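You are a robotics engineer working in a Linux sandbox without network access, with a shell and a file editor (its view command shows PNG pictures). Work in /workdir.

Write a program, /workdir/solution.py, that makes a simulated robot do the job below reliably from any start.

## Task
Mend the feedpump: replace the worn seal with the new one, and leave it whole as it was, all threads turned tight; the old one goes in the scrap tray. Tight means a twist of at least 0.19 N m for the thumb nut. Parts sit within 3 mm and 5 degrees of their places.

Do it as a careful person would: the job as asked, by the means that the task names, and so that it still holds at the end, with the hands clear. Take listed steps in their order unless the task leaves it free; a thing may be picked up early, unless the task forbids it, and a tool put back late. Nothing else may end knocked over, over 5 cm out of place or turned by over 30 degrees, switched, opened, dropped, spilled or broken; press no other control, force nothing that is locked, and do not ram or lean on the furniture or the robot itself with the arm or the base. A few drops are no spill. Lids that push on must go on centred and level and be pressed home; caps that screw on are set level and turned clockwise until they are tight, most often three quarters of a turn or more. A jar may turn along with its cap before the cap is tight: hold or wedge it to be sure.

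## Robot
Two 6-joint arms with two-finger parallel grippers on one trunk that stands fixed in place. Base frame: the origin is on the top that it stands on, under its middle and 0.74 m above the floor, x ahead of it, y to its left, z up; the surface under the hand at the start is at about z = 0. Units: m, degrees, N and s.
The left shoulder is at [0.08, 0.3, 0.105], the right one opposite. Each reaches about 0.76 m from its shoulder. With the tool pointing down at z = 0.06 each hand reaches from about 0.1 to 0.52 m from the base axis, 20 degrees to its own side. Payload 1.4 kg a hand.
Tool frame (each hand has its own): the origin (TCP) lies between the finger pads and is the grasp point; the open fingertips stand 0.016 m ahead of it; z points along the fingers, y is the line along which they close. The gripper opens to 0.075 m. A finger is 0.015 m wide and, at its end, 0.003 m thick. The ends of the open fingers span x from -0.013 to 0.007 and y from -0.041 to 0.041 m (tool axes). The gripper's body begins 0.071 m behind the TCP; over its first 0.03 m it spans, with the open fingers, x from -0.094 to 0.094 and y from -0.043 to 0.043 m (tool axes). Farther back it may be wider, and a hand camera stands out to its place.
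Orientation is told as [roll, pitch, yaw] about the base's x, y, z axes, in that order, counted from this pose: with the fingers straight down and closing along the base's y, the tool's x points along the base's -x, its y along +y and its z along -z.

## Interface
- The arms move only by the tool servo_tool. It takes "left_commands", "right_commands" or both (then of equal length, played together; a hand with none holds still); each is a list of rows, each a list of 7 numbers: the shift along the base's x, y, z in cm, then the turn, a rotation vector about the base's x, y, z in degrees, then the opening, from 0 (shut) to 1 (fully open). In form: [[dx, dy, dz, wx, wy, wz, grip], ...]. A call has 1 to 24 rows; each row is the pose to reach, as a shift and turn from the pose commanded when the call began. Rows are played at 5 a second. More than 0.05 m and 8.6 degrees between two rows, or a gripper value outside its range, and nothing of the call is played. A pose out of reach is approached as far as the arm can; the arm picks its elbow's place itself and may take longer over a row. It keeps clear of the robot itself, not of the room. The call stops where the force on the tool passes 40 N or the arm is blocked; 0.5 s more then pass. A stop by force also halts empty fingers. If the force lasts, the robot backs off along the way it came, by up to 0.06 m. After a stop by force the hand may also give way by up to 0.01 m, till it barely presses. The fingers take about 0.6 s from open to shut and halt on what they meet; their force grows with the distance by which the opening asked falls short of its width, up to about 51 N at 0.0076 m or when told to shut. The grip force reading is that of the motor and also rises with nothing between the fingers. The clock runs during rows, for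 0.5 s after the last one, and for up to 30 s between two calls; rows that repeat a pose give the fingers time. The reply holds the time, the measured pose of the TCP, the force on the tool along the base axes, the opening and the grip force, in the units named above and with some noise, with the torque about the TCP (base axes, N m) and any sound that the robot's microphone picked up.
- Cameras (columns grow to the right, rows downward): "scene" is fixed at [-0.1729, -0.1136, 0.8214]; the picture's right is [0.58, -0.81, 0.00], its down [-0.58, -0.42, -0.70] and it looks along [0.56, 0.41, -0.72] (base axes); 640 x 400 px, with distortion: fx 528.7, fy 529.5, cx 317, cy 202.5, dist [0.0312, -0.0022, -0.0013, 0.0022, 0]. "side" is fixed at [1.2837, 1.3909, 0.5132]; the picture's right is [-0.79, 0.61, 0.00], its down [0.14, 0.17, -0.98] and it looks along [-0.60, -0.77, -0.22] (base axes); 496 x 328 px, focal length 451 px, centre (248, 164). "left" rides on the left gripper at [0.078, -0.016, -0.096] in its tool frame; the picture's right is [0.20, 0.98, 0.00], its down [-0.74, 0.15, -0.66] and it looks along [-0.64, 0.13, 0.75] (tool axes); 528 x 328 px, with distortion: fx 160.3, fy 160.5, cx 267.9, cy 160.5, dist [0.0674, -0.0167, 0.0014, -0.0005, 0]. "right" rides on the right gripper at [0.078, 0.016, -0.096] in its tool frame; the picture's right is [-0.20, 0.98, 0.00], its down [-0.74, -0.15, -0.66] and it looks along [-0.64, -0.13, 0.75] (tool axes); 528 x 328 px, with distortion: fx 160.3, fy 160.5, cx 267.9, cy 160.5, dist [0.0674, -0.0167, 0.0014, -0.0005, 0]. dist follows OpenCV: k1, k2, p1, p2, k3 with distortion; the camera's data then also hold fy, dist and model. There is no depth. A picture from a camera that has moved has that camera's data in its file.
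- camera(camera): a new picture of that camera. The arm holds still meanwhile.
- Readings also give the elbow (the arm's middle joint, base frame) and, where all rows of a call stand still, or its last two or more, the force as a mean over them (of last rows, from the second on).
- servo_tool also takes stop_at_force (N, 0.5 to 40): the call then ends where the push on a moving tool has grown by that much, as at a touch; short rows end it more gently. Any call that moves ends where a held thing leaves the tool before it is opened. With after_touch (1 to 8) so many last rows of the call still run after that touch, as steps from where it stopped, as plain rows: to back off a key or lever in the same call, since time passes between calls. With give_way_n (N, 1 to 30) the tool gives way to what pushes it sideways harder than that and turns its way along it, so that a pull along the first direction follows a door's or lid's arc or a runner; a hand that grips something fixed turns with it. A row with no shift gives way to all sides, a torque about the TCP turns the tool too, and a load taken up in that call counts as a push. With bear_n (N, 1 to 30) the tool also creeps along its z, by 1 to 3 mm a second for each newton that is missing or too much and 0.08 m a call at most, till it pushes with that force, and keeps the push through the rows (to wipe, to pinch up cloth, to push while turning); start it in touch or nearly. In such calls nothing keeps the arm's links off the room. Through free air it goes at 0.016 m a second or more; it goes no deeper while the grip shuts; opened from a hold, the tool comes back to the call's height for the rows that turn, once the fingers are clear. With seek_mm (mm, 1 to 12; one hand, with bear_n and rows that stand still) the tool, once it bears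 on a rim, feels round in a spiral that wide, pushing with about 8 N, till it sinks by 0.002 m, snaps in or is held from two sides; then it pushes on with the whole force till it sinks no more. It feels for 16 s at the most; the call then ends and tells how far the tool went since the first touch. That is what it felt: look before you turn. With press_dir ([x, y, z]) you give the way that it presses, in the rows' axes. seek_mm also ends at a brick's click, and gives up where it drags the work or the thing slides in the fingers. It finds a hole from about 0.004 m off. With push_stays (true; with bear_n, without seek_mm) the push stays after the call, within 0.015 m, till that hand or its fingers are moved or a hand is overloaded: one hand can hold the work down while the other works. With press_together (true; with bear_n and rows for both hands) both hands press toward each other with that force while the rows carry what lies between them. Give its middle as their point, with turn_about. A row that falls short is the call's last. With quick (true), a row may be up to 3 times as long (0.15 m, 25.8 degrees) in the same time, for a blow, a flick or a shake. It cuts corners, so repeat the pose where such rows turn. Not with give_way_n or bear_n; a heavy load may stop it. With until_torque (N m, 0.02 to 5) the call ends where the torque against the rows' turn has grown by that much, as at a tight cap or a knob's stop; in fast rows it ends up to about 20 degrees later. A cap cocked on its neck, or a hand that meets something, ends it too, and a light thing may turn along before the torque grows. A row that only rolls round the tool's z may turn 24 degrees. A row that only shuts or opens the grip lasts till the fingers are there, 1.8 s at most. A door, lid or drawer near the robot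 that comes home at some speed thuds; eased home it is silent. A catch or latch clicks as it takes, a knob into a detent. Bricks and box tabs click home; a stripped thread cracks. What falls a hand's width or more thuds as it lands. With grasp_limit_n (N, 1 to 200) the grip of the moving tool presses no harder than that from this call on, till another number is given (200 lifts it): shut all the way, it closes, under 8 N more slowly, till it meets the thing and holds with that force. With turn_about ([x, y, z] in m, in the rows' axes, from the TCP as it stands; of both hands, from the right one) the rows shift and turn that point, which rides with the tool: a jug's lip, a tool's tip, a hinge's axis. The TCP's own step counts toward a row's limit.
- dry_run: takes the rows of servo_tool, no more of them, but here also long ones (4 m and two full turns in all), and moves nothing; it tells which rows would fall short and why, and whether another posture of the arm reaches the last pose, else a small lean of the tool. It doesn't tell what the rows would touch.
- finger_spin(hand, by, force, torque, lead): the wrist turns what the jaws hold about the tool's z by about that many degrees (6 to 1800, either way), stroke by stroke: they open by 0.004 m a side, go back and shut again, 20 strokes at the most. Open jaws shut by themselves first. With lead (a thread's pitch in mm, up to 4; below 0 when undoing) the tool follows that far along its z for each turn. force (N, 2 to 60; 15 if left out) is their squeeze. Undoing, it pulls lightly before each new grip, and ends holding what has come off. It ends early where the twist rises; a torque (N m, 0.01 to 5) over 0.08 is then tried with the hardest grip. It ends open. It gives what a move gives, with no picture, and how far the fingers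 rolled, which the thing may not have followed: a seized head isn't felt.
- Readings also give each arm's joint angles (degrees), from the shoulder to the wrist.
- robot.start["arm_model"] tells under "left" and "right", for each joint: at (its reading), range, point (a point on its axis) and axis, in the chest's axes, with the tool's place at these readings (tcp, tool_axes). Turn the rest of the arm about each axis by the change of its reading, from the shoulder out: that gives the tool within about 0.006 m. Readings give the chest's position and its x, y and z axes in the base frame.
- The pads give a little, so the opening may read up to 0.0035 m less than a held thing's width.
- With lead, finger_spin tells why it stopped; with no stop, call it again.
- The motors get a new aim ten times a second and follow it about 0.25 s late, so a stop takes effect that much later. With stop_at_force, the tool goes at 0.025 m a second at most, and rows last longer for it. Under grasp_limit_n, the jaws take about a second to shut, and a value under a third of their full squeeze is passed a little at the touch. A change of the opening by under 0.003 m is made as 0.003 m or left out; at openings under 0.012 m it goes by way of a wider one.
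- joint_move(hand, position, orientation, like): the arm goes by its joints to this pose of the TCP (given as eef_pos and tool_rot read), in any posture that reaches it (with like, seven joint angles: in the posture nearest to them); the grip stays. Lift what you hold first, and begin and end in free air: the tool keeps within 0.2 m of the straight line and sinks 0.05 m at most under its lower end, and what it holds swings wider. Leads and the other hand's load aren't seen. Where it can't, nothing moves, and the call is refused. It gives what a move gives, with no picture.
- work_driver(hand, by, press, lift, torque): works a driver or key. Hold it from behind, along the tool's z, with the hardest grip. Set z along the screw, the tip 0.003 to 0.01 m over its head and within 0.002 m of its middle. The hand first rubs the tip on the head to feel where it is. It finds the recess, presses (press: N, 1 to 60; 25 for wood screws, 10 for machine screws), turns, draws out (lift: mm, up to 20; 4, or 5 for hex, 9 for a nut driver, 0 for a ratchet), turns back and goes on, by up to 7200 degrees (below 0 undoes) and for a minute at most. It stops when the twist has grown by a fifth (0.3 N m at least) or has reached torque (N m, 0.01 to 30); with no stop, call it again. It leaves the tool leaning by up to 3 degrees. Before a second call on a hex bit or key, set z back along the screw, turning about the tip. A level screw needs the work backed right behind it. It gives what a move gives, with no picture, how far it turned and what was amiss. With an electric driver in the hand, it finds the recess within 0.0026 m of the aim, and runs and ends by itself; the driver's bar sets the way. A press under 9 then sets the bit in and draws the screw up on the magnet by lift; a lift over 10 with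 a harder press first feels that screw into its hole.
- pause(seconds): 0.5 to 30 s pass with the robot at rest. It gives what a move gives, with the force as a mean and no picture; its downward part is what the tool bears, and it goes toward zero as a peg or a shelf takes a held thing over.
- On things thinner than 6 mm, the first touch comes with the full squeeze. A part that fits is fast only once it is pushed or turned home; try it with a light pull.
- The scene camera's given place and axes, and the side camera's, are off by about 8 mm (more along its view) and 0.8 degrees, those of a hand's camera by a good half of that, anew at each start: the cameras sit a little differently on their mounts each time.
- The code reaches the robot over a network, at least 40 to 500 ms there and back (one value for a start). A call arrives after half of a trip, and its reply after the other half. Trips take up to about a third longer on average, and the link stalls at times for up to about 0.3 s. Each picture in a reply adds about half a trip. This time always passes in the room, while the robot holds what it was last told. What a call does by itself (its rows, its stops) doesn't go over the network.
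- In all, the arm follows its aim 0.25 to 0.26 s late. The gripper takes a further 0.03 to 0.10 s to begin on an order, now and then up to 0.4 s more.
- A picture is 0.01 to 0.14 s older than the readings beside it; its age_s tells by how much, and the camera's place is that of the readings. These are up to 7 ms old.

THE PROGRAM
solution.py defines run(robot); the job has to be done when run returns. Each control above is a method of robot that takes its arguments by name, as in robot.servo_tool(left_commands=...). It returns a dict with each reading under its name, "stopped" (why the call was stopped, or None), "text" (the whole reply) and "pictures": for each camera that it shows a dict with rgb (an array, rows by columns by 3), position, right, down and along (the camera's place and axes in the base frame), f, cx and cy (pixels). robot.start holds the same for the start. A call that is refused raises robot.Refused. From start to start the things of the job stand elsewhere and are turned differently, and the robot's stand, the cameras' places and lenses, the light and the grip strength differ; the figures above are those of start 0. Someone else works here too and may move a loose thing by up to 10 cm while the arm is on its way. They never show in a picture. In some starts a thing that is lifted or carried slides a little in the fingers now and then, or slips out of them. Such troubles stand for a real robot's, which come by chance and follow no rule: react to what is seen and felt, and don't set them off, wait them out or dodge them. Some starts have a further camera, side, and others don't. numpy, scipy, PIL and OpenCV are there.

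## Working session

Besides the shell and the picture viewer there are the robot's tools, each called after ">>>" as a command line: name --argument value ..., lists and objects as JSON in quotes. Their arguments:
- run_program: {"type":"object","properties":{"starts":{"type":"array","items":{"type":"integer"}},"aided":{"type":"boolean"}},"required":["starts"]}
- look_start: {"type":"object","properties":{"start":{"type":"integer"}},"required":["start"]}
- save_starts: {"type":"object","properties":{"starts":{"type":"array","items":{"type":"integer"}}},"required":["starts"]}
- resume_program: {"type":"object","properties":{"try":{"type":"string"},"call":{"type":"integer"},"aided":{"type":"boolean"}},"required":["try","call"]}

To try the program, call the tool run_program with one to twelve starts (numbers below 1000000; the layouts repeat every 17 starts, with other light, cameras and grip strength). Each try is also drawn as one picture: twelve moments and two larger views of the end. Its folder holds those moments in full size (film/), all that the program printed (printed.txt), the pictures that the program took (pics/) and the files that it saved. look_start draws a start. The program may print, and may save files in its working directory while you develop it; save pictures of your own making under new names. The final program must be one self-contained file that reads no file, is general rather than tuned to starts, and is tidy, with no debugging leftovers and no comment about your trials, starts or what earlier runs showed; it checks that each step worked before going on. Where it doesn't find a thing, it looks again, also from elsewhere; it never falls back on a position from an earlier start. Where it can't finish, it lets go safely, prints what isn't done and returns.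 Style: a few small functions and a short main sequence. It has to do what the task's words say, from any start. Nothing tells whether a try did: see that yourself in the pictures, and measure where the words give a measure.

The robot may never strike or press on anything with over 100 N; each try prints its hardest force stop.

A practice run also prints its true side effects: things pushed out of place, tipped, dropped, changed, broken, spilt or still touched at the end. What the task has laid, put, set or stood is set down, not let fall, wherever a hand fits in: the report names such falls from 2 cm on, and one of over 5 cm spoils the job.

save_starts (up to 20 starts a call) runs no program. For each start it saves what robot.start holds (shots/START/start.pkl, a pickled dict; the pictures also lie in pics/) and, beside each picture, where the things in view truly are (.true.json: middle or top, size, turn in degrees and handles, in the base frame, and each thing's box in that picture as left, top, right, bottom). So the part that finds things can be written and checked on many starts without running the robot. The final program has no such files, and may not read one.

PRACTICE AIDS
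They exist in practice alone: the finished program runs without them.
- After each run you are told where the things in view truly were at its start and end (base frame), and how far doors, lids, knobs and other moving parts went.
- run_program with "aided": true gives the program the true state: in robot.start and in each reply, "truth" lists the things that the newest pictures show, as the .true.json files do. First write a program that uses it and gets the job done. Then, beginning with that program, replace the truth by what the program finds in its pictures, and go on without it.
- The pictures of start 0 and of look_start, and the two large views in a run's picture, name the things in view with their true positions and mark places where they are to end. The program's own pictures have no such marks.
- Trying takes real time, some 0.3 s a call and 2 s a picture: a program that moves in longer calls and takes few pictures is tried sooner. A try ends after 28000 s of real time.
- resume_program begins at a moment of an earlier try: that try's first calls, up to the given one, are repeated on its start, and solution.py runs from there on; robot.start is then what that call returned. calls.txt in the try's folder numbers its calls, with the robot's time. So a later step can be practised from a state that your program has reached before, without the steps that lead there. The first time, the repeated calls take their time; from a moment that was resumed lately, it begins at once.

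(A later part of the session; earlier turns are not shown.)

>>> run_program --starts '[0,40,15,12,14]' --aided true

```text
start 0: the program ran to its end; ended at 668 s after 224 calls; force stops 0; side effects: pmp nut is still touched; picture: runs/021_start0/film.png
truly, at the start (base frame, m): wash block middle [0.392, 0.272, 0.054], turned -135.0 degrees; new seal middle [0.455, 0.177, 0.005], turned 20.0 degrees; pump head middle [0.392, 0.272, 0.082], turned -135.0 degrees; clamp bar middle [0.392, 0.272, 0.107], turned -135.0 degrees; thumb nut middle [0.412, 0.292, 0.117], turned -135.0 degrees; thumb nut middle [0.373, 0.252, 0.117], turned -135.0 degrees; pmp scrap top [0.251, 0.131, 0.004], turned -135.0 degrees; scrap tray middle [0.251, 0.131, 0.013], turned -135.0 degrees; leaflet middle [0.572, -0.001, 0.133], turned -152.0 degrees
truly, at the end (base frame, m): wash block middle [0.392, 0.272, 0.054], turned -135.0 degrees; new seal middle [0.455, 0.177, 0.005], turned 20.0 degrees; pump head middle [0.392, 0.272, 0.082], turned -135.0 degrees; clamp bar middle [0.392, 0.272, 0.107], turned -135.0 degrees; thumb nut middle [0.412, 0.292, 0.117], turned -135.0 degrees; thumb nut middle [0.375, 0.252, 0.136], turned -150.0 degrees; pmp scrap top [0.251, 0.131, 0.004], turned -135.0 degrees; scrap tray middle [0.251, 0.131, 0.013], turned -135.0 degrees; leaflet middle [0.572, -0.001, 0.133], turned -152.0 degrees

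start 40: the program ran to its end; ended at 620 s after 225 calls; force stops 0; side effects: pmp nut is still touched; picture: runs/021_start40/film.png
truly, at the start (base frame, m): wash block middle [0.392, 0.272, 0.054], turned -135.0 degrees; new seal middle [0.29, 0.298, 0.005], turned 59.0 degrees; pump head middle [0.392, 0.272, 0.082], turned -135.0 degrees; clamp bar middle [0.392, 0.272, 0.107], turned -135.0 degrees; thumb nut middle [0.412, 0.292, 0.117], turned -135.0 degrees; thumb nut middle [0.373, 0.252, 0.117], turned -135.0 degrees; pmp scrap top [0.251, 0.131, 0.004], turned -135.0 degrees; scrap tray middle [0.251, 0.131, 0.013], turned -135.0 degrees; leaflet middle [0.71, 0.053, 0.133], turned -132.0 degrees
truly, at the end (base frame, m): wash block middle [0.392, 0.272, 0.054], turned -135.0 degrees; new seal middle [0.29, 0.298, 0.005], turned 59.0 degrees; pump head middle [0.392, 0.272, 0.082], turned -135.0 degrees; clamp bar middle [0.392, 0.272, 0.107], turned -135.0 degrees; thumb nut middle [0.412, 0.292, 0.117], turned -135.0 degrees; thumb nut middle [0.373, 0.252, 0.123], turned -150.0 degrees; pmp scrap top [0.251, 0.131, 0.004], turned -135.0 degrees; scrap tray middle [0.251, 0.131, 0.013], turned -135.0 degrees; leaflet middle [0.71, 0.053, 0.133], turned -132.0 degrees
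EXC Setback("something is in the hand's way")

start 15: the program ran to its end; ended at 534 s after 192 calls; force stops 0; side effects: pmp nut is still touched; picture: runs/021_start15/film.png
truly, at the start (base frame, m): wash block middle [0.235, -0.08, 0.054], turned -90.0 degrees; new seal middle [0.222, 0.154, 0.005], turned -41.0 degrees; pump head middle [0.235, -0.08, 0.082], turned -90.0 degrees; clamp bar middle [0.235, -0.08, 0.107], turned -90.0 degrees; thumb nut middle [0.235, -0.052, 0.117], turned -90.0 degrees; thumb nut middle [0.235, -0.108, 0.117], turned -90.0 degrees; pmp scrap top [0.235, -0.28, 0.004], turned -90.0 degrees; scrap tray middle [0.235, -0.28, 0.013], turned -90.0 degrees; leaflet middle [0.564, -0.105, 0.133], turned -80.0 degrees
truly, at the end (base frame, m): wash block middle [0.235, -0.08, 0.054], turned -90.0 degrees; new seal middle [0.222, 0.154, 0.005], turned -41.0 degrees; pump head middle [0.235, -0.08, 0.082], turned -90.0 degrees; clamp bar middle [0.235, -0.08, 0.107], turned -90.0 degrees; thumb nut middle [0.235, -0.052, 0.117], turned -90.0 degrees; thumb nut middle [0.236, -0.107, 0.136], turned -30.0 degrees; pmp scrap top [0.235, -0.28, 0.004], turned -90.0 degrees; scrap tray middle [0.235, -0.28, 0.013], turned -90.0 degrees; leaflet middle [0.564, -0.105, 0.133], turned -80.0 degrees

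start 12: the program ran to its end; ended at 424 s after 145 calls; force stops 0; side effects: pmp nut is still touched; picture: runs/021_start12/film.png
truly, at the start (base frame, m): wash block middle [0.357, 0.237, 0.054], turned -135.0 degrees; new seal middle [0.338, 0.457, 0.005], turned 29.0 degrees; pump head middle [0.357, 0.237, 0.082], turned -135.0 degrees; clamp bar middle [0.357, 0.237, 0.107], turned -135.0 degrees; thumb nut middle [0.377, 0.257, 0.117], turned -135.0 degrees; thumb nut middle [0.337, 0.217, 0.117], turned -135.0 degrees; pmp scrap top [0.216, 0.095, 0.004], turned -135.0 degrees; scrap tray middle [0.216, 0.095, 0.013], turned -135.0 degrees; leaflet middle [0.69, 0.022, 0.133], turned -134.0 degrees
truly, at the end (base frame, m): wash block middle [0.357, 0.237, 0.054], turned -135.0 degrees; new seal middle [0.338, 0.457, 0.005], turned 29.0 degrees; pump head middle [0.357, 0.237, 0.082], turned -135.0 degrees; clamp bar middle [0.357, 0.237, 0.107], turned -135.0 degrees; thumb nut middle [0.377, 0.257, 0.117], turned -135.0 degrees; thumb nut middle [0.337, 0.217, 0.123], turned -156.0 degrees; pmp scrap top [0.216, 0.095, 0.004], turned -135.0 degrees; scrap tray middle [0.216, 0.095, 0.013], turned -135.0 degrees; leaflet middle [0.69, 0.022, 0.133], turned -134.0 degrees
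EXC Setback("something is in the hand's way")

start 14: the program ran to its end; ended at 619 s after 221 calls; force stops 0; side effects: pmp nut is still touched; picture: runs/021_start14/film.png
truly, at the start (base frame, m): wash block middle [0.286, 0.166, 0.054], turned -135.0 degrees; new seal middle [0.475, 0.177, 0.005], turned 85.0 degrees; pump head middle [0.286, 0.166, 0.082], turned -135.0 degrees; clamp bar middle [0.286, 0.166, 0.107], turned -135.0 degrees; thumb nut middle [0.306, 0.186, 0.117], turned -135.0 degrees; thumb nut middle [0.267, 0.146, 0.117], turned -135.0 degrees; pmp scrap top [0.145, 0.025, 0.004], turned -135.0 degrees; scrap tray middle [0.145, 0.025, 0.013], turned -135.0 degrees; leaflet middle [0.628, -0.026, 0.133], turned -134.0 degrees
truly, at the end (base frame, m): wash block middle [0.286, 0.166, 0.054], turned -135.0 degrees; new seal middle [0.475, 0.177, 0.005], turned 85.0 degrees; pump head middle [0.286, 0.166, 0.082], turned -135.0 degrees; clamp bar middle [0.286, 0.166, 0.107], turned -135.0 degrees; thumb nut middle [0.306, 0.186, 0.117], turned -135.0 degrees; thumb nut middle [0.269, 0.144, 0.137], turned -133.0 degrees; pmp scrap top [0.145, 0.025, 0.004], turned -135.0 degrees; scrap tray middle [0.145, 0.025, 0.013], turned -135.0 degrees; leaflet middle [0.628, -0.026, 0.133], turned -134.0 degrees
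```

```bash
cd /workdir && for s in 0 40 15 12 14; do echo -n "$s: "; grep TRIAL runs/021_start$s/log.txt | awk '{n[$2]++; k[$2]+=$3} END{for(s in n) printf "%s %d/%d  ",s,k[s],n[s]; print ""}'; done; tail -32 runs/021_start40/log.txt | grep -v "File\|\^\|^  *[a-z~]" | sed 's/   */ /g; s/<module>\/experiment\///' | cut -c1-150; echo; tail -30 runs/021_start12/log.txt | grep -v "File\|\^\|^  *[a-z~]"| sed 's/   */ /g; s/<module>\/experiment\///' | cut -c1-150
```

```text
0: A 8/10  B 7/10  C 8/10  D 8/10  
40: A 9/9  B 8/8  C 6/8  D 7/8  
15: A 10/10  B 10/10  C 10/10  D 10/10  
12: A 5/5  B 5/6  C 5/5  D 5/5  
14: A 10/10  B 10/10  C 9/10  D 10/10  
213 t595 align/settle/ease [ 27.6 -0.1 149.9][ 1.7 -5.7 30.2] F [0 2 1] w24.0 g55 
214 t598 align/settle/ease [ 27.6 -0.1 149.8][ 1.9 -5.7 30.2] F [2 2 4] w24.0 g55 
 . settle lead [ 0.4 0.5 0.4 -1. -2.5 -0.3] miss [-0. 1.6 0.9 0.2 -0.1 0.2]
215 PIC align/see_pump/look/look | TRUTH thumb nut [ 28.3 -0. 131. -15. 2. ] [-28.3 -0. 117. 0. 0. ]
 . fit_pump 0.73 [-0.8 -1.3 0.9 -0. 0.1 0.2]
216 t602 align/settle/ease [ 28. -0.5 149.7][ 2.6 -4.8 29.9] F [0 2 3] w24.0 g56 
217 t605 align/settle/ease [ 27.9 -0.3 149.6][ 2.4 -4.9 30.1] F [1 4 4] w24.0 g55 
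218 t608 align/settle/ease [ 27.7 -0.5 149.4][ 2.5 -5. 30.1] F [0 2 3] w24.0 g55 
219 t611 align/settle/ease [ 27.7 -0.3 149.2][ 2.5 -4.9 29.9] F [1 4 2] w24.0 g55 
 . settle lead [ 0.7 0.9 0.3 -1.4 -4. -0.3] miss [-0.1 1.6 0.2 0.4 -0.1 -0. ]
220 PIC align/see_pump/look/look 
 . fit_pump 0.71 [-1.1 -1.7 1. -0.1 0.1 0.3]
 . align thumb nut [0.71, 0.5] in tool [ 3.1 -1.3 19.7] at [ 25.6 -3.1 129.2][-0.1 0.6 15. ]
221 t615 ease [ 26.8 -0.5 141.7][ 2.3 -4.8 29.9] F [1 3 8] w24.0 g55 
TRIAL A 1 [-1.2 -0.4] [ 25.8 -1.7 121.8][-0.2 0.4 15. ]
222 t616 rise/move [ 27. -0.8 142.8][ 0.9 -4.9 30.1] F [-3 5 -9] w24.0 g55 
223 t620 settle/ease [ 27. -0.4 142.4][ 1.3 -4.9 30. ] F [1 5 0] w24.0 g55 
Traceback (most recent call last):
<run_path>.Setback: something is in the hand's way

224 PIC look | TRUTH thumb nut [ 27.6 0.7 123. -15. 0. ] [-28.3 -0. 117. 0. 0. ]
225 PIC 
END call 225 t 619.5 cpu 53

133 t395 settle/ease [ 28.6 -0.8 149. ][ 2.1 -2.4 15.2] F [ 0 -1 0] w24.7 g56 
 . settle lead [-0.2 -0.2 0.1 -0.2 -0.1 -0.1] miss [-0.3 0.9 -0.4 -0. -0.1 0.3]
134 t400 ramp [ 29.2 -0.5 139.4][ 1.9 -2.6 14.9] F [-1 0 -1] w24.7 g56 
TRIAL D 1 [-0.5 1.2] [ 28.3 -0.6 119. ][-0.1 -0.1 -0. ]
135 t401 rise/move [ 28.7 2. 156. ][ 2.6 -2.4 14.7] F [ 0 0 -1] w24.7 g56 
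136 t404 settle/ease [ 29. -0.1 149.2][ 2. -2.6 14.9] F [ 0 -1 0] w24.7 g56 
 . settle lead [-0.1 -0.2 0.1 -0.2 0. 0. ] miss [-0.1 0.1 -0.1 -0.1 0.1 -0. ]
137 t407 ease [ 28.4 -0.4 145.2][ 2. -2.6 15. ] F [0 0 0] w24.7 g56 
138 t410 ease [ 29.2 -0.5 139.6][ 1.7 -2.8 14.8] F [1 0 0] w24.7 g56 
TRIAL B 1 [-1.2 0.6] [ 28.4 -0.7 119.3][-0.2 -0.4 -0.2]
139 t411 rise/move [ 29.4 -1.7 140.8][-0.1 -3.1 15. ] F [ -2 1 -14] w24.7 g56 
140 t414 settle/ease [ 29.8 0.1 140.5][ 0.4 -2.9 14.9] F [ 1 0 -6] w24.7 g56 
141 t417 settle/ease [ 30. -0.2 141.1][ 0.7 -3. 14.9] F [ 3 0 -11] w24.7 g56 
142 t420 settle/ease [ 29.8 -0.2 141.9][ 0.9 -3.1 15. ] F [ 4 0 -12] w24.7 g56 
143 t423 settle/ease [ 30. -0.6 142.4][ 1. -2.9 15.1] F [ 5 -1 -18] w24.7 g56 
Traceback (most recent call last):
<run_path>.Setback: something is in the hand's way

144 PIC look | TRUTH thumb nut [ 28.3 -0. 123. -21. 0. ] [-28.3 -0. 117. 0. 0. ]
145 PIC 
END call 145 t 423.0 cpu 35
```

```bash
cd /workdir && ls && cat dev.json && cat build.sh && wc -l p*.py && cat p4_arm.py
```

```text
build.sh
dev.json
mont.py
old
p1_shapes.py
p2_view.py
p3_things.py
p4_arm.py
p5_job.py
p9_dev.py
pics
runs
shots
solution.py
start0
tmp
{"code":"/workdir/tmp/x1.py"}
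cat p1_shapes.py p2_view.py p3_things.py p4_arm.py p5_job.py > solution.py
[ "$1" = final ] || cat p9_dev.py >> solution.py
python3 -c "import ast;ast.parse(open('solution.py').read())"
  153 p1_shapes.py
  177 p2_view.py
   76 p3_things.py
  197 p4_arm.py
  624 p5_job.py
  114 p9_dev.py
 1341 total


# ---------------------------------------------------------------- the arm

JOINTS = [0, 1, 3, 4, 5, 6]
SHAKE, MOST_SAG = np.array([0.8, 1.3, -1.3, 1.0, 1.0, 0.9]), 2.0


class Setback(Exception):
    """Something is not as it should be, and the step has to begin again."""


class Chain:
    """The kinematics of one arm, in the base frame."""

    def __init__(self, start, hand):
        model, chest = start["arm_model"][hand], np.array(start["chest position"])
        self.at, self.range = np.array(model["at"])[JOINTS], np.array(model["range"])[JOINTS]
        self.points, self.axes = 1000 * (np.array(model["point"])[JOINTS] + chest), unit(np.array(model["axis"])[JOINTS])
        self.tool = pose(1000 * (model["tcp"] + chest))
        self.tool[:3, :3] = Rotation.from_matrix(np.array(model["tool_axes"]).T).as_matrix()
        self.shoulder = self.points[0] * (1, 1, 0)

    def forward(self, angles):
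        """The tool's pose, and its shift and turn for a degree of each joint."""
        T, points, axes = np.eye(4), [], []
        for point, axis, angle in zip(self.points, self.axes, angles - self.at):
            points.append(carry(T, point))
            axes.append(T[:3, :3] @ axis)
            joint = pose(point, axis * angle)
            joint[:3, 3] -= joint[:3, :3] @ point
            T = T @ joint
        T = T @ self.tool
        return T, np.c_[np.cross(np.radians(axes), T[:3, 3] - points), axes].T

    def solve(self, goal):
        """The joint angles for a tool pose; far beyond the joints' range if there are none."""
        angles = np.array([0, 20, 80, 80, 90, 0.0])
        for _ in range(30):
            T, J = self.forward(angles)
            miss = difference(goal, T)
            if np.abs(miss).max() < 0.002:
                return angles
            step = np.linalg.solve(J.T @ J + 1e-4 * np.eye(6), J.T @ miss)
            angles += step * min(1, 30 / np.abs(step).max())
        return np.full(6, 999.0)

    def margin(self, angles):
        """How many degrees the joints have left."""
        return min(np.min(angles - self.range[:, 0]), np.min(self.range[:, 1] - angles))


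class Arm:
    """One arm. It takes true poses: `offsets` and `bias` correct its readings, `lead` makes up for its sag."""

    def __init__(self, robot, hand):
        self.robot, self.hand, self.chain = robot, hand, Chain(robot.start, hand)
        self.offsets, self.bias, self.lead, self.empty_lead = np.zeros((4, 6))
        self.note(robot.start)
        self.sent, self.aim, self.opening = self.read, self.angles, FULL_OPENING
        self.mount = self.given_mount = inv(self.read) @ View(robot.start["pictures"][hand]).eye

    def note(self, reply):
        turn = Rotation.from_euler("xyz", reply[self.hand + "_tool_rot"], degrees=True).as_rotvec(degrees=True)
        self.read = pose(1000 * np.array(reply[self.hand + "_eef_pos"]), turn) @ DOWN
        self.angles = self.chain.solve(self.read)
        self.width, self.stopped = 1000 * reply[self.hand + "_width"], reply.get("stopped") or ""

    def pose_at(self, angles):
        return moved(self.chain.forward(angles + self.offsets)[0], self.bias)

    def angles_for(self, tool):
        return self.chain.solve(moved(tool, -self.bias)) - self.offsets

    @property
    def tool(self):
        return self.pose_at(self.angles)

    def margin(self, tool):
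        return self.chain.margin(self.angles_for(tool))

    def above(self, point, height, swing=0):
        """The upright hand over a point, turned by swing from facing away from its shoulder."""
        x, y, _ = point - self.chain.shoulder
        return pose((*point[:2], height), Z * (np.degrees(np.arctan2(y, x)) + swing)) @ DOWN

    def leaned(self, tool, margin=2):
        """The pose, leaned about the fingertips and away from the shoulder as far as the wrist needs."""
        tip = carry(tool, FINGERTIP * Z)
        axis = np.cross(unit((tip - self.chain.shoulder) * (1, 1, 0)), Z)
        leans = (pose(tip, axis * angle) @ pose(-tip) @ tool for angle in [*range(6), *range(6, 46, 3)])
        return next((T for T in leans if self.margin(T) > margin), tool)

    def play(self, way, openings=None, **options):
        """Runs through a list of joint angles, each with its opening."""
        if min(map(self.chain.margin, way)) < -3:
            raise Setback("a pose is out of reach")
        rows, last, longest = [], self.sent, np.array([45, 8.4]) * (3 if options.get("quick") else 1)
        for angles, opening in zip(way, openings or [self.opening] * len(way)):
            step = difference(self.chain.forward(angles + self.lead)[0], last)
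            n = int(max(norm(step.reshape(2, 3), axis=1) / longest)) + 1
            rows += [(moved(last, step * k / n), opening) for k in range(1, n + 1)]
            last = rows[-1][0]
        for first in range(0, len(rows), 24):
            part = rows[first:first + 24]
            commands = [np.r_[difference(T, self.sent) * (0.1, 0.1, 0.1, 1, 1, 1), opening / FULL_OPENING].tolist() for T, opening in part]
            self.note(self.robot.servo_tool(**{self.hand + "_commands": commands}, **options))
            (self.sent, self.opening), self.aim = part[-1], way[-1]
            if self.stopped:
                self.sent, self.aim, self.lead, self.empty_lead = self.read, self.angles, np.zeros(6), np.zeros(6)
                if "torque" not in self.stopped:
                    raise Setback(self.stopped)
                return

    def line(self, goal, pace):
        start = self.pose_at(self.aim)
        step = difference(goal, start)
        n = int(max(norm(step[:3]) / pace, norm(step[3:]) / 8.2)) + 1
        return [self.angles_for(moved(start, step * k / n)) for k in range(1, n + 1)]

    def move(self, goal, pace=25):
        self.play(self.line(goal, pace))

    def rise(self, by):
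        self.move(self.leaned(raised(self.tool, by)), pace=10)

    def ease(self, goal, pace=12, rests=0):
        """Goes straight to the goal and, after so many rows of rest, works the joints' friction off with a small fading shake."""
        way = self.line(goal, pace)
        self.play(way[:-1] + way[-1:] * rests + [way[-1] + SHAKE * (1 - k / 10) * (-1) ** k for k in range(11)])

    def settle(self, goal, within=1.0, pace=12):
        """Eases to a goal in free air till the hand is there, learning how the arm sags."""
        for _ in range(4):
            self.ease(goal, pace)
            lead = self.lead + self.aim - self.angles
            if np.abs(lead).max() > (MOST_SAG if self.opening else 2 * MOST_SAG):
                self.lead = self.empty_lead = np.zeros(6)
                raise Setback("something is in the hand's way")
            self.lead = lead
            if norm(difference(goal, self.tool)) < within:
                return

    def touch_down(self, goal, deepest=15):
        """Lowers the hand past the goal till something bears it. Gives how high above the goal that is."""
        for depth in range(5, deepest + 1, 5):
            self.ease(raised(goal, -depth), pace=5, rests=2)
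            height = (self.tool - goal)[2, 3]
            if height > 2 - depth:
                break
        return height

    def shut(self):
        self.empty_lead = self.lead
        self.play([self.aim] * 2, [0, 0])

    def open(self, opening):
        """Stops pushing, then opens the fingers."""
        self.lead = self.empty_lead if self.opening == 0 else self.lead
        self.play([self.angles] * 3, [self.opening, opening, opening])

    def look(self):
        view = View(self.robot.camera(camera=self.hand)["pictures"][self.hand])
        self.angles = self.chain.solve(view.eye @ inv(self.given_mount))
        return view

    def find_mount(self):
        """Finds where the hand camera truly sits, from the open fingers in its picture."""
        view = self.look()
        view.eye = self.given_mount
        fingers, share = find(view, finger_outline(self.width), [np.eye(4)], freedom(4, 0.3, view.eye[:3, 3]))[0]
        self.mount = inv(fingers) @ self.given_mount
        return share


class Survey:
    """Where the pump stands and how the arm's joints are off, from the sightings of the pump."""

    def __init__(self, arm, guess):
        self.arm, self.guess, self.sightings, self.values = arm, guess, [], np.r_[arm.offsets, 0, 0, 0]

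    def pump(self, values):
        return moved(self.guess, np.r_[values[6:8], 0, 0, 0, values[8]])

    def add(self, tool):
        """Takes the tool's pose in the pump's frame, as just seen. Gives the pump's pose."""
        arm = self.arm
        self.sightings.append((arm.angles, tool))

        def misses(values):
            pump = self.pump(values)
            return np.concatenate([difference(pump @ seen, arm.chain.forward(angles + values[:6])[0]) / (0.8, 0.8, 0.8, 0.2, 0.2, 0.2)
                                   for angles, seen in self.sightings] + [values / (1, 2.5, 2.5, 2.5, 2, 2, 20, 20, 5)])
        self.values = least_squares(misses, self.values, loss="soft_l1", max_nfev=8).x
        arm.offsets = self.values[:6]
        arm.bias = difference(self.pump(self.values) @ tool, arm.chain.forward(arm.angles + arm.offsets)[0])
        return self.pump(self.values)
```

```bash
cd /workdir && cat p5_job.py | head -420
```

```text
# ---------------------------------------------------------------- seeing and moving about the bench

LYING = freedom((12, 12, 1), (0.3, 0.3, 10))
LIFTS = (0, 10, 20, 35, 50, 70, 90, 110, 130, 155, 180)


def upright(T, height=0):
    return pose((*T[:2, 3], height), Z * np.degrees(np.arctan2(T[1, 0], T[0, 0])))


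class Bench:
    """What stands where, and the arm that works among it."""

    def __init__(self, robot):
        self.robot, self.arm, self.held, self.grip = robot, None, None, None
        self.pump = Thing("pump", PUMP, range(0, 360, 30))
        self.tray = Thing("scrap tray", TRAY, range(0, 90, 30))
        self.nuts = [Part("thumb nut", NUT, 26, (x, 0, 117.4), STUD_TOP, leans=(0, 12, 24), thread=6.4) for x in STUDS]
        self.bar = Part("clamp bar", BAR, 26, Z * 102.1, STUD_TOP, 4, (15, 25), range(-90, 90, 30))
        self.head = Part("pump head", HEAD, 40, Z * 62.2, STUD_TOP, 27, (20, 30), range(0, 360, 30))
        self.collar = Part("seal collar", COLLAR, 22, Z * 80, PLUNGER_TOP)
        self.worn_seal = Part("worn seal", WORN_SEAL, 21, Z * 70, PLUNGER_TOP)
        self.new_seal = Part("new seal", NEW_SEAL, 21, Z * 70, PLUNGER_TOP, berth=55)
        self.things, self.obstacles = [self.pump, self.tray, self.new_seal], []
        self.set_fitted([self.worn_seal, self.collar, self.head, self.bar, *self.nuts])

    def set_fitted(self, parts):
        self.fitted = parts
        self.pump.solids = PUMP + POSTS + [solid for part in parts for solid in part.seated]

    def hand(self, tool, opening):
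        """The gripper and what it holds, as (solids, pose), with the tool at this pose."""
        return [(gripper(round(opening)), tool)] + ([(self.held.solids, tool @ inv(self.grip))] if self.held else [])

    def held_at(self):
        return self.arm.tool @ inv(self.grip)

    def others(self, but=None):
        return [(thing.solids, thing.at) for thing in self.things + self.obstacles if thing.at is not None and thing is not but]

    def room(self, hand, but=None):
        return min(gap_between(*mine, *other) for mine in hand for other in self.others(but))

    def floor(self, T):
        """The pump's plate or the tray's floor, if one of them is under this pose."""
        return next((base.solids[0] for base in (self.pump, self.tray)
                     if base.at is not None and base.solids[0].gap(carry(inv(base.at), [(*T[:2, 3], 2)])) < 0), None)

    def laid(self, thing, T):
        """Pose T, set upright on what is under it."""
        floor = isinstance(thing, Part) and self.floor(T)
        return upright(T, floor.corners[:, 2].max() if floor else 0)

    def finger_room(self, part, at, grip, opening):
        """The room round the hand in a grip on a part at this pose; the floor under the part does not count."""
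        floor = self.floor(at)
        return min(gap_between(gripper(opening), raised(at @ grip, up), [solid for solid in solids if solid is not floor], T)
                   for solids, T in self.others(part) for up in (0, 12))

    def vacant(self, thing, T):
        """Tells whether a thing could lie at this pose without being inside another."""
        corners = thing.solids[0].corners
        core = carry(T, np.vstack([share * corners + (1 - share) * corners.mean(axis=0) for share in (0, 0.3, 0.6)]))
        return all(solid.gap(carry(inv(other.at), core)) > 0
                   for other in self.things if other is not thing and other.at is not None for solid in other.solids)

    def sightings(self, view, thing, near):
        """Where a picture may show a thing that lies somewhere near a place: by its colour, or else by its edges."""
        def likely(T):
            shown = len(view.edges(thing.solids, T)) / len(thing.solids[0].lines)
            return shown > (0.2 if thing.painted else 0.4) and self.vacant(thing, self.laid(thing, T))

        if thing.painted:
            spots, to_middle = view.patches(thing.painted, near)[:8], pose(-thing.painted.corners.mean(axis=0))
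        else:
            spots = [pose((x, y, 0)) @ near for x, y in product(range(-120, 121, 20), repeat=2)]
            spots, to_middle = [T for T in spots if likely(self.laid(thing, T))], np.eye(4)
        starts = [self.laid(thing, T @ pose(turn=Z * turn) @ to_middle) for T in spots for turn in thing.turns]
        found = [(T, share * view.tint(thing.solids, T)) for T, share in find(view, thing.solids, starts, LYING, most=6)]
        return [(T, share) for T, share in found if share > thing.least_fit and likely(T)]

    def frame(self, view):
        view.eye = self.arm.tool @ self.arm.mount
        view.screens = self.hand(self.arm.tool, self.arm.width) + self.others()
        return view

    def look(self):
        return self.frame(self.arm.look())

    def fit_pump(self, view, T):
        """The likeliest fit of the pump close to pose T, out of several, since its nested edges also fit a little way off."""
        def merit(found):
            off = difference(inv(found[0]) @ tool, inv(T) @ tool) / np.repeat([1.5, 0.35], 3)
            return found[1] - min(0.06, 0.005 * off @ off)

        solids, tool = self.pump.solids, self.arm.tool
        ways = freedom(1.5, 0.4, (inv(T) @ tool)[:3, 3])
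        fits = [fit(view, solids, T @ pose(shift), ways) for shift in (0 * X, *(3 * np.eye(3)), *(-3 * np.eye(3)))]
        return max(fits + [follow(view, solids, T, ways)], key=merit)

    def see_pump(self):
        """Corrects the arm by the pump in a new picture."""
        arm, pump = self.arm, self.pump
        arm.bias = np.zeros(6)
        view = self.look()
        seen, share = self.fit_pump(view, pump.at)
        shifted, better = find(view, pump.solids, [pump.at], freedom((8, 8, 1), (0.3, 0.3, 3)))[0]
        if share < 0.38 or better > share + 0.08 and apart(shifted, seen) > 3:
            arm.rise(30)
            self.measure_pump()
            raise Setback("the pump was not where it had been")
        arm.bias = difference(pump.at @ inv(seen) @ arm.tool, arm.tool)
        return self.frame(view)

    def spot_pump(self):
        """Finds the pump roughly, with any camera."""
        pictures = self.robot.start["pictures"]
        for _ in range(3):
            views = [View(picture) for picture in pictures.values()]
            found = [(share * min(1, len(view.edges(self.pump.solids, T)) / 500), T)
                     for view in views for T, share in self.sightings(view, self.pump, np.eye(4))]
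            if found:
                self.pump.at = upright(max(found, key=lambda one: one[0])[1])
                return views
            pictures = {name: self.robot.camera(camera=name)["pictures"][name] for name in pictures}
        raise Setback("the pump is nowhere to be seen")

    def measure_pump(self):
        """Looks at the pump from several sides, which also tells how the arm is off."""
        arm, pump, views, survey = self.arm, self.pump, [], None
        for back, height, swing in [(50, 185, 0), (20, 170, 60), (0, 160, 0), (20, 165, -60), (0, 158, -100), (0, 158, 100)]:
            middle = pump.at[:3, 3]
            self.travel(arm.leaned(arm.above(middle + back * unit(arm.chain.shoulder - middle), height, swing)), 12 if views else 25)
            view, starts = self.look(), [pump.at]
            if not views:
                starts += [upright(T) for T, _ in self.sightings(view, pump, pump.at)[:1]]
                starts += [T @ pose(turn=180 * Z) for T in starts]
            rough = [find(view, pump.solids, [T], freedom(8, 3, (inv(T) @ view.eye)[:3, 3]))[0] for T in starts]
            fits = [self.fit_pump(view, T) for T in (max(rough, key=lambda one: one[1])[0], pump.at)]
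            seen, share = max(fits, key=lambda one: one[1])
            if share > GOOD_FIT and len(view.edges(pump.solids, seen)) > 200:
                survey = survey or Survey(arm, upright(seen))
                pump.at = survey.add(inv(seen) @ arm.tool)
                views.append(self.frame(view))
        if len(views) < 4:
            raise Setback("the hand camera does not see the pump well")
        return views

    def lookouts(self, near):
        """New pictures of the bench: round a place, then from all round the pump."""
        arm, pump = self.arm, self.pump.at
        ring = [carry(pump, (x, y, 0)) for x, y in [(0, -120), (-130, -40), (130, -40), (-120, 70), (110, 70), (0, 0)]]
        for point, swing in product([near[:3, 3]] + ring, (0, 90, -90)):
            tools = (arm.leaned(arm.above(point, height, swing)) for height in (80, 120, 160))
            tool = next((T for T in tools if arm.margin(T) > 1 and self.room(self.hand(T, arm.width)) > 12), None)
            if tool is not None and self.route(tool, 12):
                self.travel(tool)
                yield self.look()

    def hunt(self, thing, near, views=()):
        """Looks for a thing till several pictures agree on its place."""
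        def support(T):
            shares = [max((share for U, share in found if apart(T, U) < 15), default=0) for found in pictures]
            return sum(sorted(shares)[-3:]) / (1 + (apart(T, near) / 400) ** 2)

        thing.at, thing.last_at, pictures = None, near, []
        for view in chain(views, self.lookouts(near)):
            pictures.append(self.sightings(view, thing, near))
            T, _ = max(chain(*pictures), key=lambda one: support(one[0]) + one[1] / 10, default=(near, 0))
            if len(pictures) > 2 and support(T) > 0.95:
                thing.at = self.laid(thing, T if T[:2, 0] @ near[:2, 0] > 0 else T @ pose(turn=180 * Z))
                return
        raise Setback(f"the {thing.name} is nowhere to be seen")

    def check(self, thing, view, mm):
        """Corrects the place of a thing on the bench, if the picture shows it there."""
        ways = freedom((mm, mm, 0)) if len(thing.turns) == 1 else freedom((mm, mm, mm / 3), 2 * Z)
        starts = [pose((x, y, 0)) @ thing.at for x, y in product((0, -mm, mm), repeat=2)]
        T, share = find(view, thing.solids, starts, ways)[0]
        there = share * view.tint(thing.solids, T) > thing.least_fit and apart(T, thing.at) < 3 * mm
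        if there:
            thing.at = T
        return there

    def look_at(self, thing, mm):
        """Tells whether a thing is still about where it was, and if not, finds it."""
        view, was = self.look(), thing.at
        if not self.check(thing, view, mm):
            self.hunt(thing, was, [view])
            return False
        return apart(thing.at, was) < 12

    def clearance(self, angles):
        """The room round the hand at these joint angles, also over the bench."""
        hand = self.hand(self.arm.pose_at(angles), max(self.arm.width, self.arm.opening))
        return min(self.room(hand), *(carry(T, solid.corners)[:, 2].min() for solids, T in hand for solid in solids))

    def route(self, goal, room):
        """The lowest way to a goal that leaves this room: how far it rises at both ends, and the joint angles between."""
        arm = self.arm
        ends = arm.pose_at(arm.aim), goal

        @cache
        def stop(end, lift):
            angles = arm.angles_for(arm.leaned(raised(ends[end], lift)))
            return angles if arm.chain.margin(angles) > -1 and self.clearance(angles) > room else None

        for up, over in sorted(product(LIFTS, repeat=2), key=sum):
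            first, last = stop(0, up), stop(1, over)
            if first is not None and last is not None:
                span = difference(arm.pose_at(last), arm.pose_at(first))
                way = list(np.linspace(first, last, 4 * int(max(norm(span[:3]) / 30, abs(last - first).max() / 7.5)) + 5))
                if all(self.clearance(angles) > room for k in (2, 0, 1, 3) for angles in way[k::4]):
                    return up, over, way[::4]
        return None

    def travel(self, goal, room=12):
        """Goes up, across and down to the goal."""
        arm, route = self.arm, self.route(goal, room) or self.route(goal, 4)
        if not route:
            raise Setback("the hand finds no clear way")
        up, over, way = route
        if up:
            arm.move(arm.pose_at(way[0]))
        arm.play(way[1:])
        if over:
            arm.move(goal)

    def comfort(self, part, at, grip, opening, lift):
        """How well a grip on a part at this pose suits: room round the hand, joint travel left and a free view. At most 0."""
        arm, tool = self.arm, at @ grip
        angles = arm.angles_for(tool)
        reach = min(arm.chain.margin(angles), arm.margin(raised(tool, lift)) + 4)
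        if reach < 1:
            return -99
        room = min(self.finger_room(part, at, grip, opening), carry(tool, GRIPPER_BODY.corners)[:, 2].min() - 10)
        eye = carry(inv(self.pump.at) @ tool, arm.mount[:3, 3])
        top = carry(inv(self.pump.at) @ at, [(0, 0, part.height)])
        hidden = any(solid.hides(top, eye)[0] for solid in PUMP)
        return min(room - 6, 0) + min(room - 15, 0) / 15 + min(reach - 10, 0) / 3 - 3 * hidden - abs(angles - arm.aim)[5] / 400

    def best_turn(self, part, at, grip, lift):
        """The pose at which to put a part down, turned as suits the hand if the part is round; and how well that suits."""
        options = [at @ pose(turn=Z * turn) for turn in (range(0, 360, 15) if part.round else [0])]
        return max(((T, self.comfort(part, T, grip, part.width + 12, lift)) for T in options), key=lambda one: one[1])

    def best_grip(self, part, at, rise, lift):
        """The grip for a part at this pose that also serves at its seat, and the shift sideways that leaves most room."""
        options = []
        for lean in part.leans:
            for turn in range(0, 360, 15 if part.round else 180):
                grip = part.grip(lean, turn, rise)
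                if turn == 0 or not part.round:
                    later = self.best_turn(part, self.pump.at @ part.seat, grip, part.post - part.seat[2, 3])[1]
                options += [(self.comfort(part, at, T, part.width + 12, lift) + later / 3 - lean / 20 - abs(side) / 3, T)
                            for side in (0, -3.5, 3.5) for T in [grip @ pose(Y * side)]]
            score, grip = max(options, key=lambda one: one[0])
            if score > -0.7 - lean / 20:
                break
        if score < -20:
            raise Setback(f"the {part.name} is out of reach")
        return grip

    def free_spot(self, part):
        """The nearest clear place on the bench, beside or before the pump, where the held part can be put down."""
        spots = sorted(product(range(-240, 241, 20), range(-200, 21, 20), [0]), key=norm)
        for turn, spot in product((0, -30, 30, -60, 60), spots):
            at = self.pump.at @ pose(spot, Z * turn)
            if all(gap_between(part.solids, at, thing.solids, thing.at) > thing.berth for thing in self.things + self.obstacles):
                at, comfort = self.best_turn(part, at, self.grip, 40)
                if comfort > -1:
                    return at
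        raise Setback(f"there is no room for the {part.name}")


# ---------------------------------------------------------------- the job

TURNING_HEIGHT, SWEEP = 132, 105
SNUG, TIGHT = 0.2, (0.35, 0.28)
FEELING = [(0, 0), (0, 0), (2, 0), (-2, 0), (0, 2), (0, -2)]


class Job(Bench):
    def begin(self):
        """Picks the arm, and finds the pump, the tray and the new seal."""
        if self.arm is None:
            self.spot_pump()
            arms = sorted((Arm(self.robot, hand) for hand in ("left", "right")), key=lambda arm: norm(arm.chain.shoulder - self.pump.at[:3, 3]))
            self.obstacles += [Thing("foot", ROBOT_FOOT, at=pose(arm.chain.shoulder)) for arm in arms]
            self.obstacles += [Thing("mast", MAST, at=np.eye(4)), Thing("other hand", gripper(FULL_OPENING), at=arms[1].tool)]
            self.arm = arms[0]
        self.arm.rise(185 - self.arm.tool[2, 3])
        if self.arm.find_mount() < GOOD_FIT:
            raise Setback("the hand camera does not see its fingers well")
        views = self.measure_pump()
        for thing in (self.tray, self.new_seal):
            self.hunt(thing, self.pump.at, views)

    def approach(self, tool, opening):
        self.arm.opening = opening
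        self.travel(tool)
        self.arm.settle(tool, 2)

    def hold(self, part, at):
        """Shuts the fingers on a part at this pose."""
        arm = self.arm
        arm.shut()
        if abs(arm.width + 1 - part.width) > 3:
            arm.open(part.width + 12)
            raise Setback(f"the fingers missed the {part.name}")
        self.held, self.grip = part, inv(at) @ arm.tool
        self.grip = self.grip @ pose(Y * carry(inv(self.grip), 0 * X)[1])
        self.things = [thing for thing in self.things if thing is not part]
        self.set_fitted([other for other in self.fitted if other is not part])

    def lift(self, by):
        """Lifts the held part straight up and makes up for its weight."""
        arm = self.arm
        goal = arm.leaned(raised(arm.tool, by))
        arm.move(goal, pace=8)
        if (goal - arm.tool)[2, 3] > 5:
            arm.settle(goal, 3)
        self.still_held()

    def slipped(self):
        return self.held and self.arm.width < self.held.width - 5

    def still_held(self):
        if self.slipped():
            raise Setback(f"the {self.held.name} slipped from the fingers")

    def bring(self, at):
        """Carries the held part to above a place, and looks whether it has slid down in the fingers on the way."""
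        arm, part = self.arm, self.held
        slides = np.arange(0, part.height - 10, 6)
        self.travel(arm.leaned(raised(at @ self.grip, 10 + max(slides, default=0))))
        self.still_held()
        if len(slides) > 1:
            view, ways = self.look(), freedom((2, 1, 3), (1, 3, 1))
            view.screens = view.screens[:1]
            fits = [follow(view, part.solids, raised(self.held_at(), -slide), ways) for slide in slides]
            seen, share = max(fits, key=lambda one: one[1])
            if share > max(GOOD_FIT, fits[0][1] + 0.1) or share > GOOD_FIT and norm((seen - self.held_at())[:3, 3]) > 4:
                self.grip = inv(seen) @ arm.tool

    def let_go(self):
        arm, part = self.arm, self.held
        arm.open(part.width + 12)
        self.held = None
        arm.rise(part.height + 12)

    def grasp(self, part):
        """Takes hold of a part that rests on the pump."""
        arm, fitted = self.arm, self.fitted
        self.set_fitted([other for other in fitted if other is not part])
        grip = self.best_grip(part, self.pump.at @ part.seat, 3.5, part.post + 12 - part.seat[2, 3])
        self.set_fitted(fitted)
        self.approach(arm.leaned(raised(self.pump.at @ part.seat @ grip, part.height + 10)), part.width + 12)
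        self.see_pump()
        arm.settle(self.pump.at @ part.seat @ grip, 1.5, pace=8)
        self.hold(part, self.pump.at @ part.seat)

    def drag_clear(self, part):
        """Hooks the shut fingertips into a ring that lies too close to something, and slides it into the open."""
        def gain(shift):
            gaps = np.array([self.room([(part.solids, pose(k * shift) @ part.at)], part) for k in (0, 0.1, 0.25, 0.5, 0.75, 1)])
            return min(gaps[-1], 30) + 10 * (gaps.min() - gaps[0]) + gaps[1] - norm(shift) / 30

        arm = self.arm
        shift = max((spot[:3] for length in (30, 60) for spot in circle(length, 0 * Z, 24)), key=gain)
        hooks = [part.grip(20, turn, part.height - 3) @ pose(-2.5 * X) for turn in range(0, 360, 15)]
        hook = max(hooks, key=lambda grip: sum(self.comfort(part, pose(k * shift) @ part.at, grip, 0, 20) for k in (0, 1)))
        self.approach(arm.leaned(raised(part.at @ hook, 15)), 0)
        if self.look_at(part, 4):
            arm.touch_down(part.at @ hook, 5)
            arm.move(pose(shift) @ arm.pose_at(arm.aim), pace=4)
            part.at = self.laid(part, pose(shift) @ part.at)
            arm.rise(20)

    def pick_up(self, part):
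        """Takes a part off the bench, with the fingertips down on the bench so that its height in them is known."""
        arm, hover, opening = self.arm, part.height + 15, part.width + 12
        for _ in range(6):
            grip = self.best_grip(part, part.at, 0, hover)
            if part.round and self.finger_room(part, part.at, grip, opening) < 3:
                self.drag_clear(part)
                continue
            self.approach(arm.leaned(raised(part.at @ grip, hover)), opening)
            if self.look_at(part, 8) and self.finger_room(part, part.at, grip, opening) > 2:
                break
        else:
            raise Setback(f"the fingers find no way to the {part.name}")
        floor = arm.touch_down(part.at @ grip)
        part.at = raised(part.at, floor)
        seen = self.check(part, self.look(), 3)
        at, part.at = part.at, self.laid(part, part.at)
        if not seen or abs(floor) > 10:
            raise Setback(f"the fingers did not get down beside the {part.name}")
        arm.ease(raised(at @ grip, -1))
        self.hold(part, at)
        self.lift(20)

    def set_down(self, part, at):
        arm = self.arm
        self.bring(raised(at, 5))
        arm.settle(raised(at @ self.grip, 10), 3)
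        self.still_held()
        if not -12 < arm.touch_down(at @ self.grip) < 8:
            self.obstacles.append(Thing("uneven spot", part.solids, at=at))
            raise Setback(f"the {part.name} would not stand there")
        self.still_held()
        part.at = upright(self.held_at(), at[2, 3])
        self.things.append(part)
        self.let_go()

    def align(self, part, over):
        """Brings the held part to a pose on the pump, by pictures that show both."""
        arm, grip = self.arm, self.grip
```

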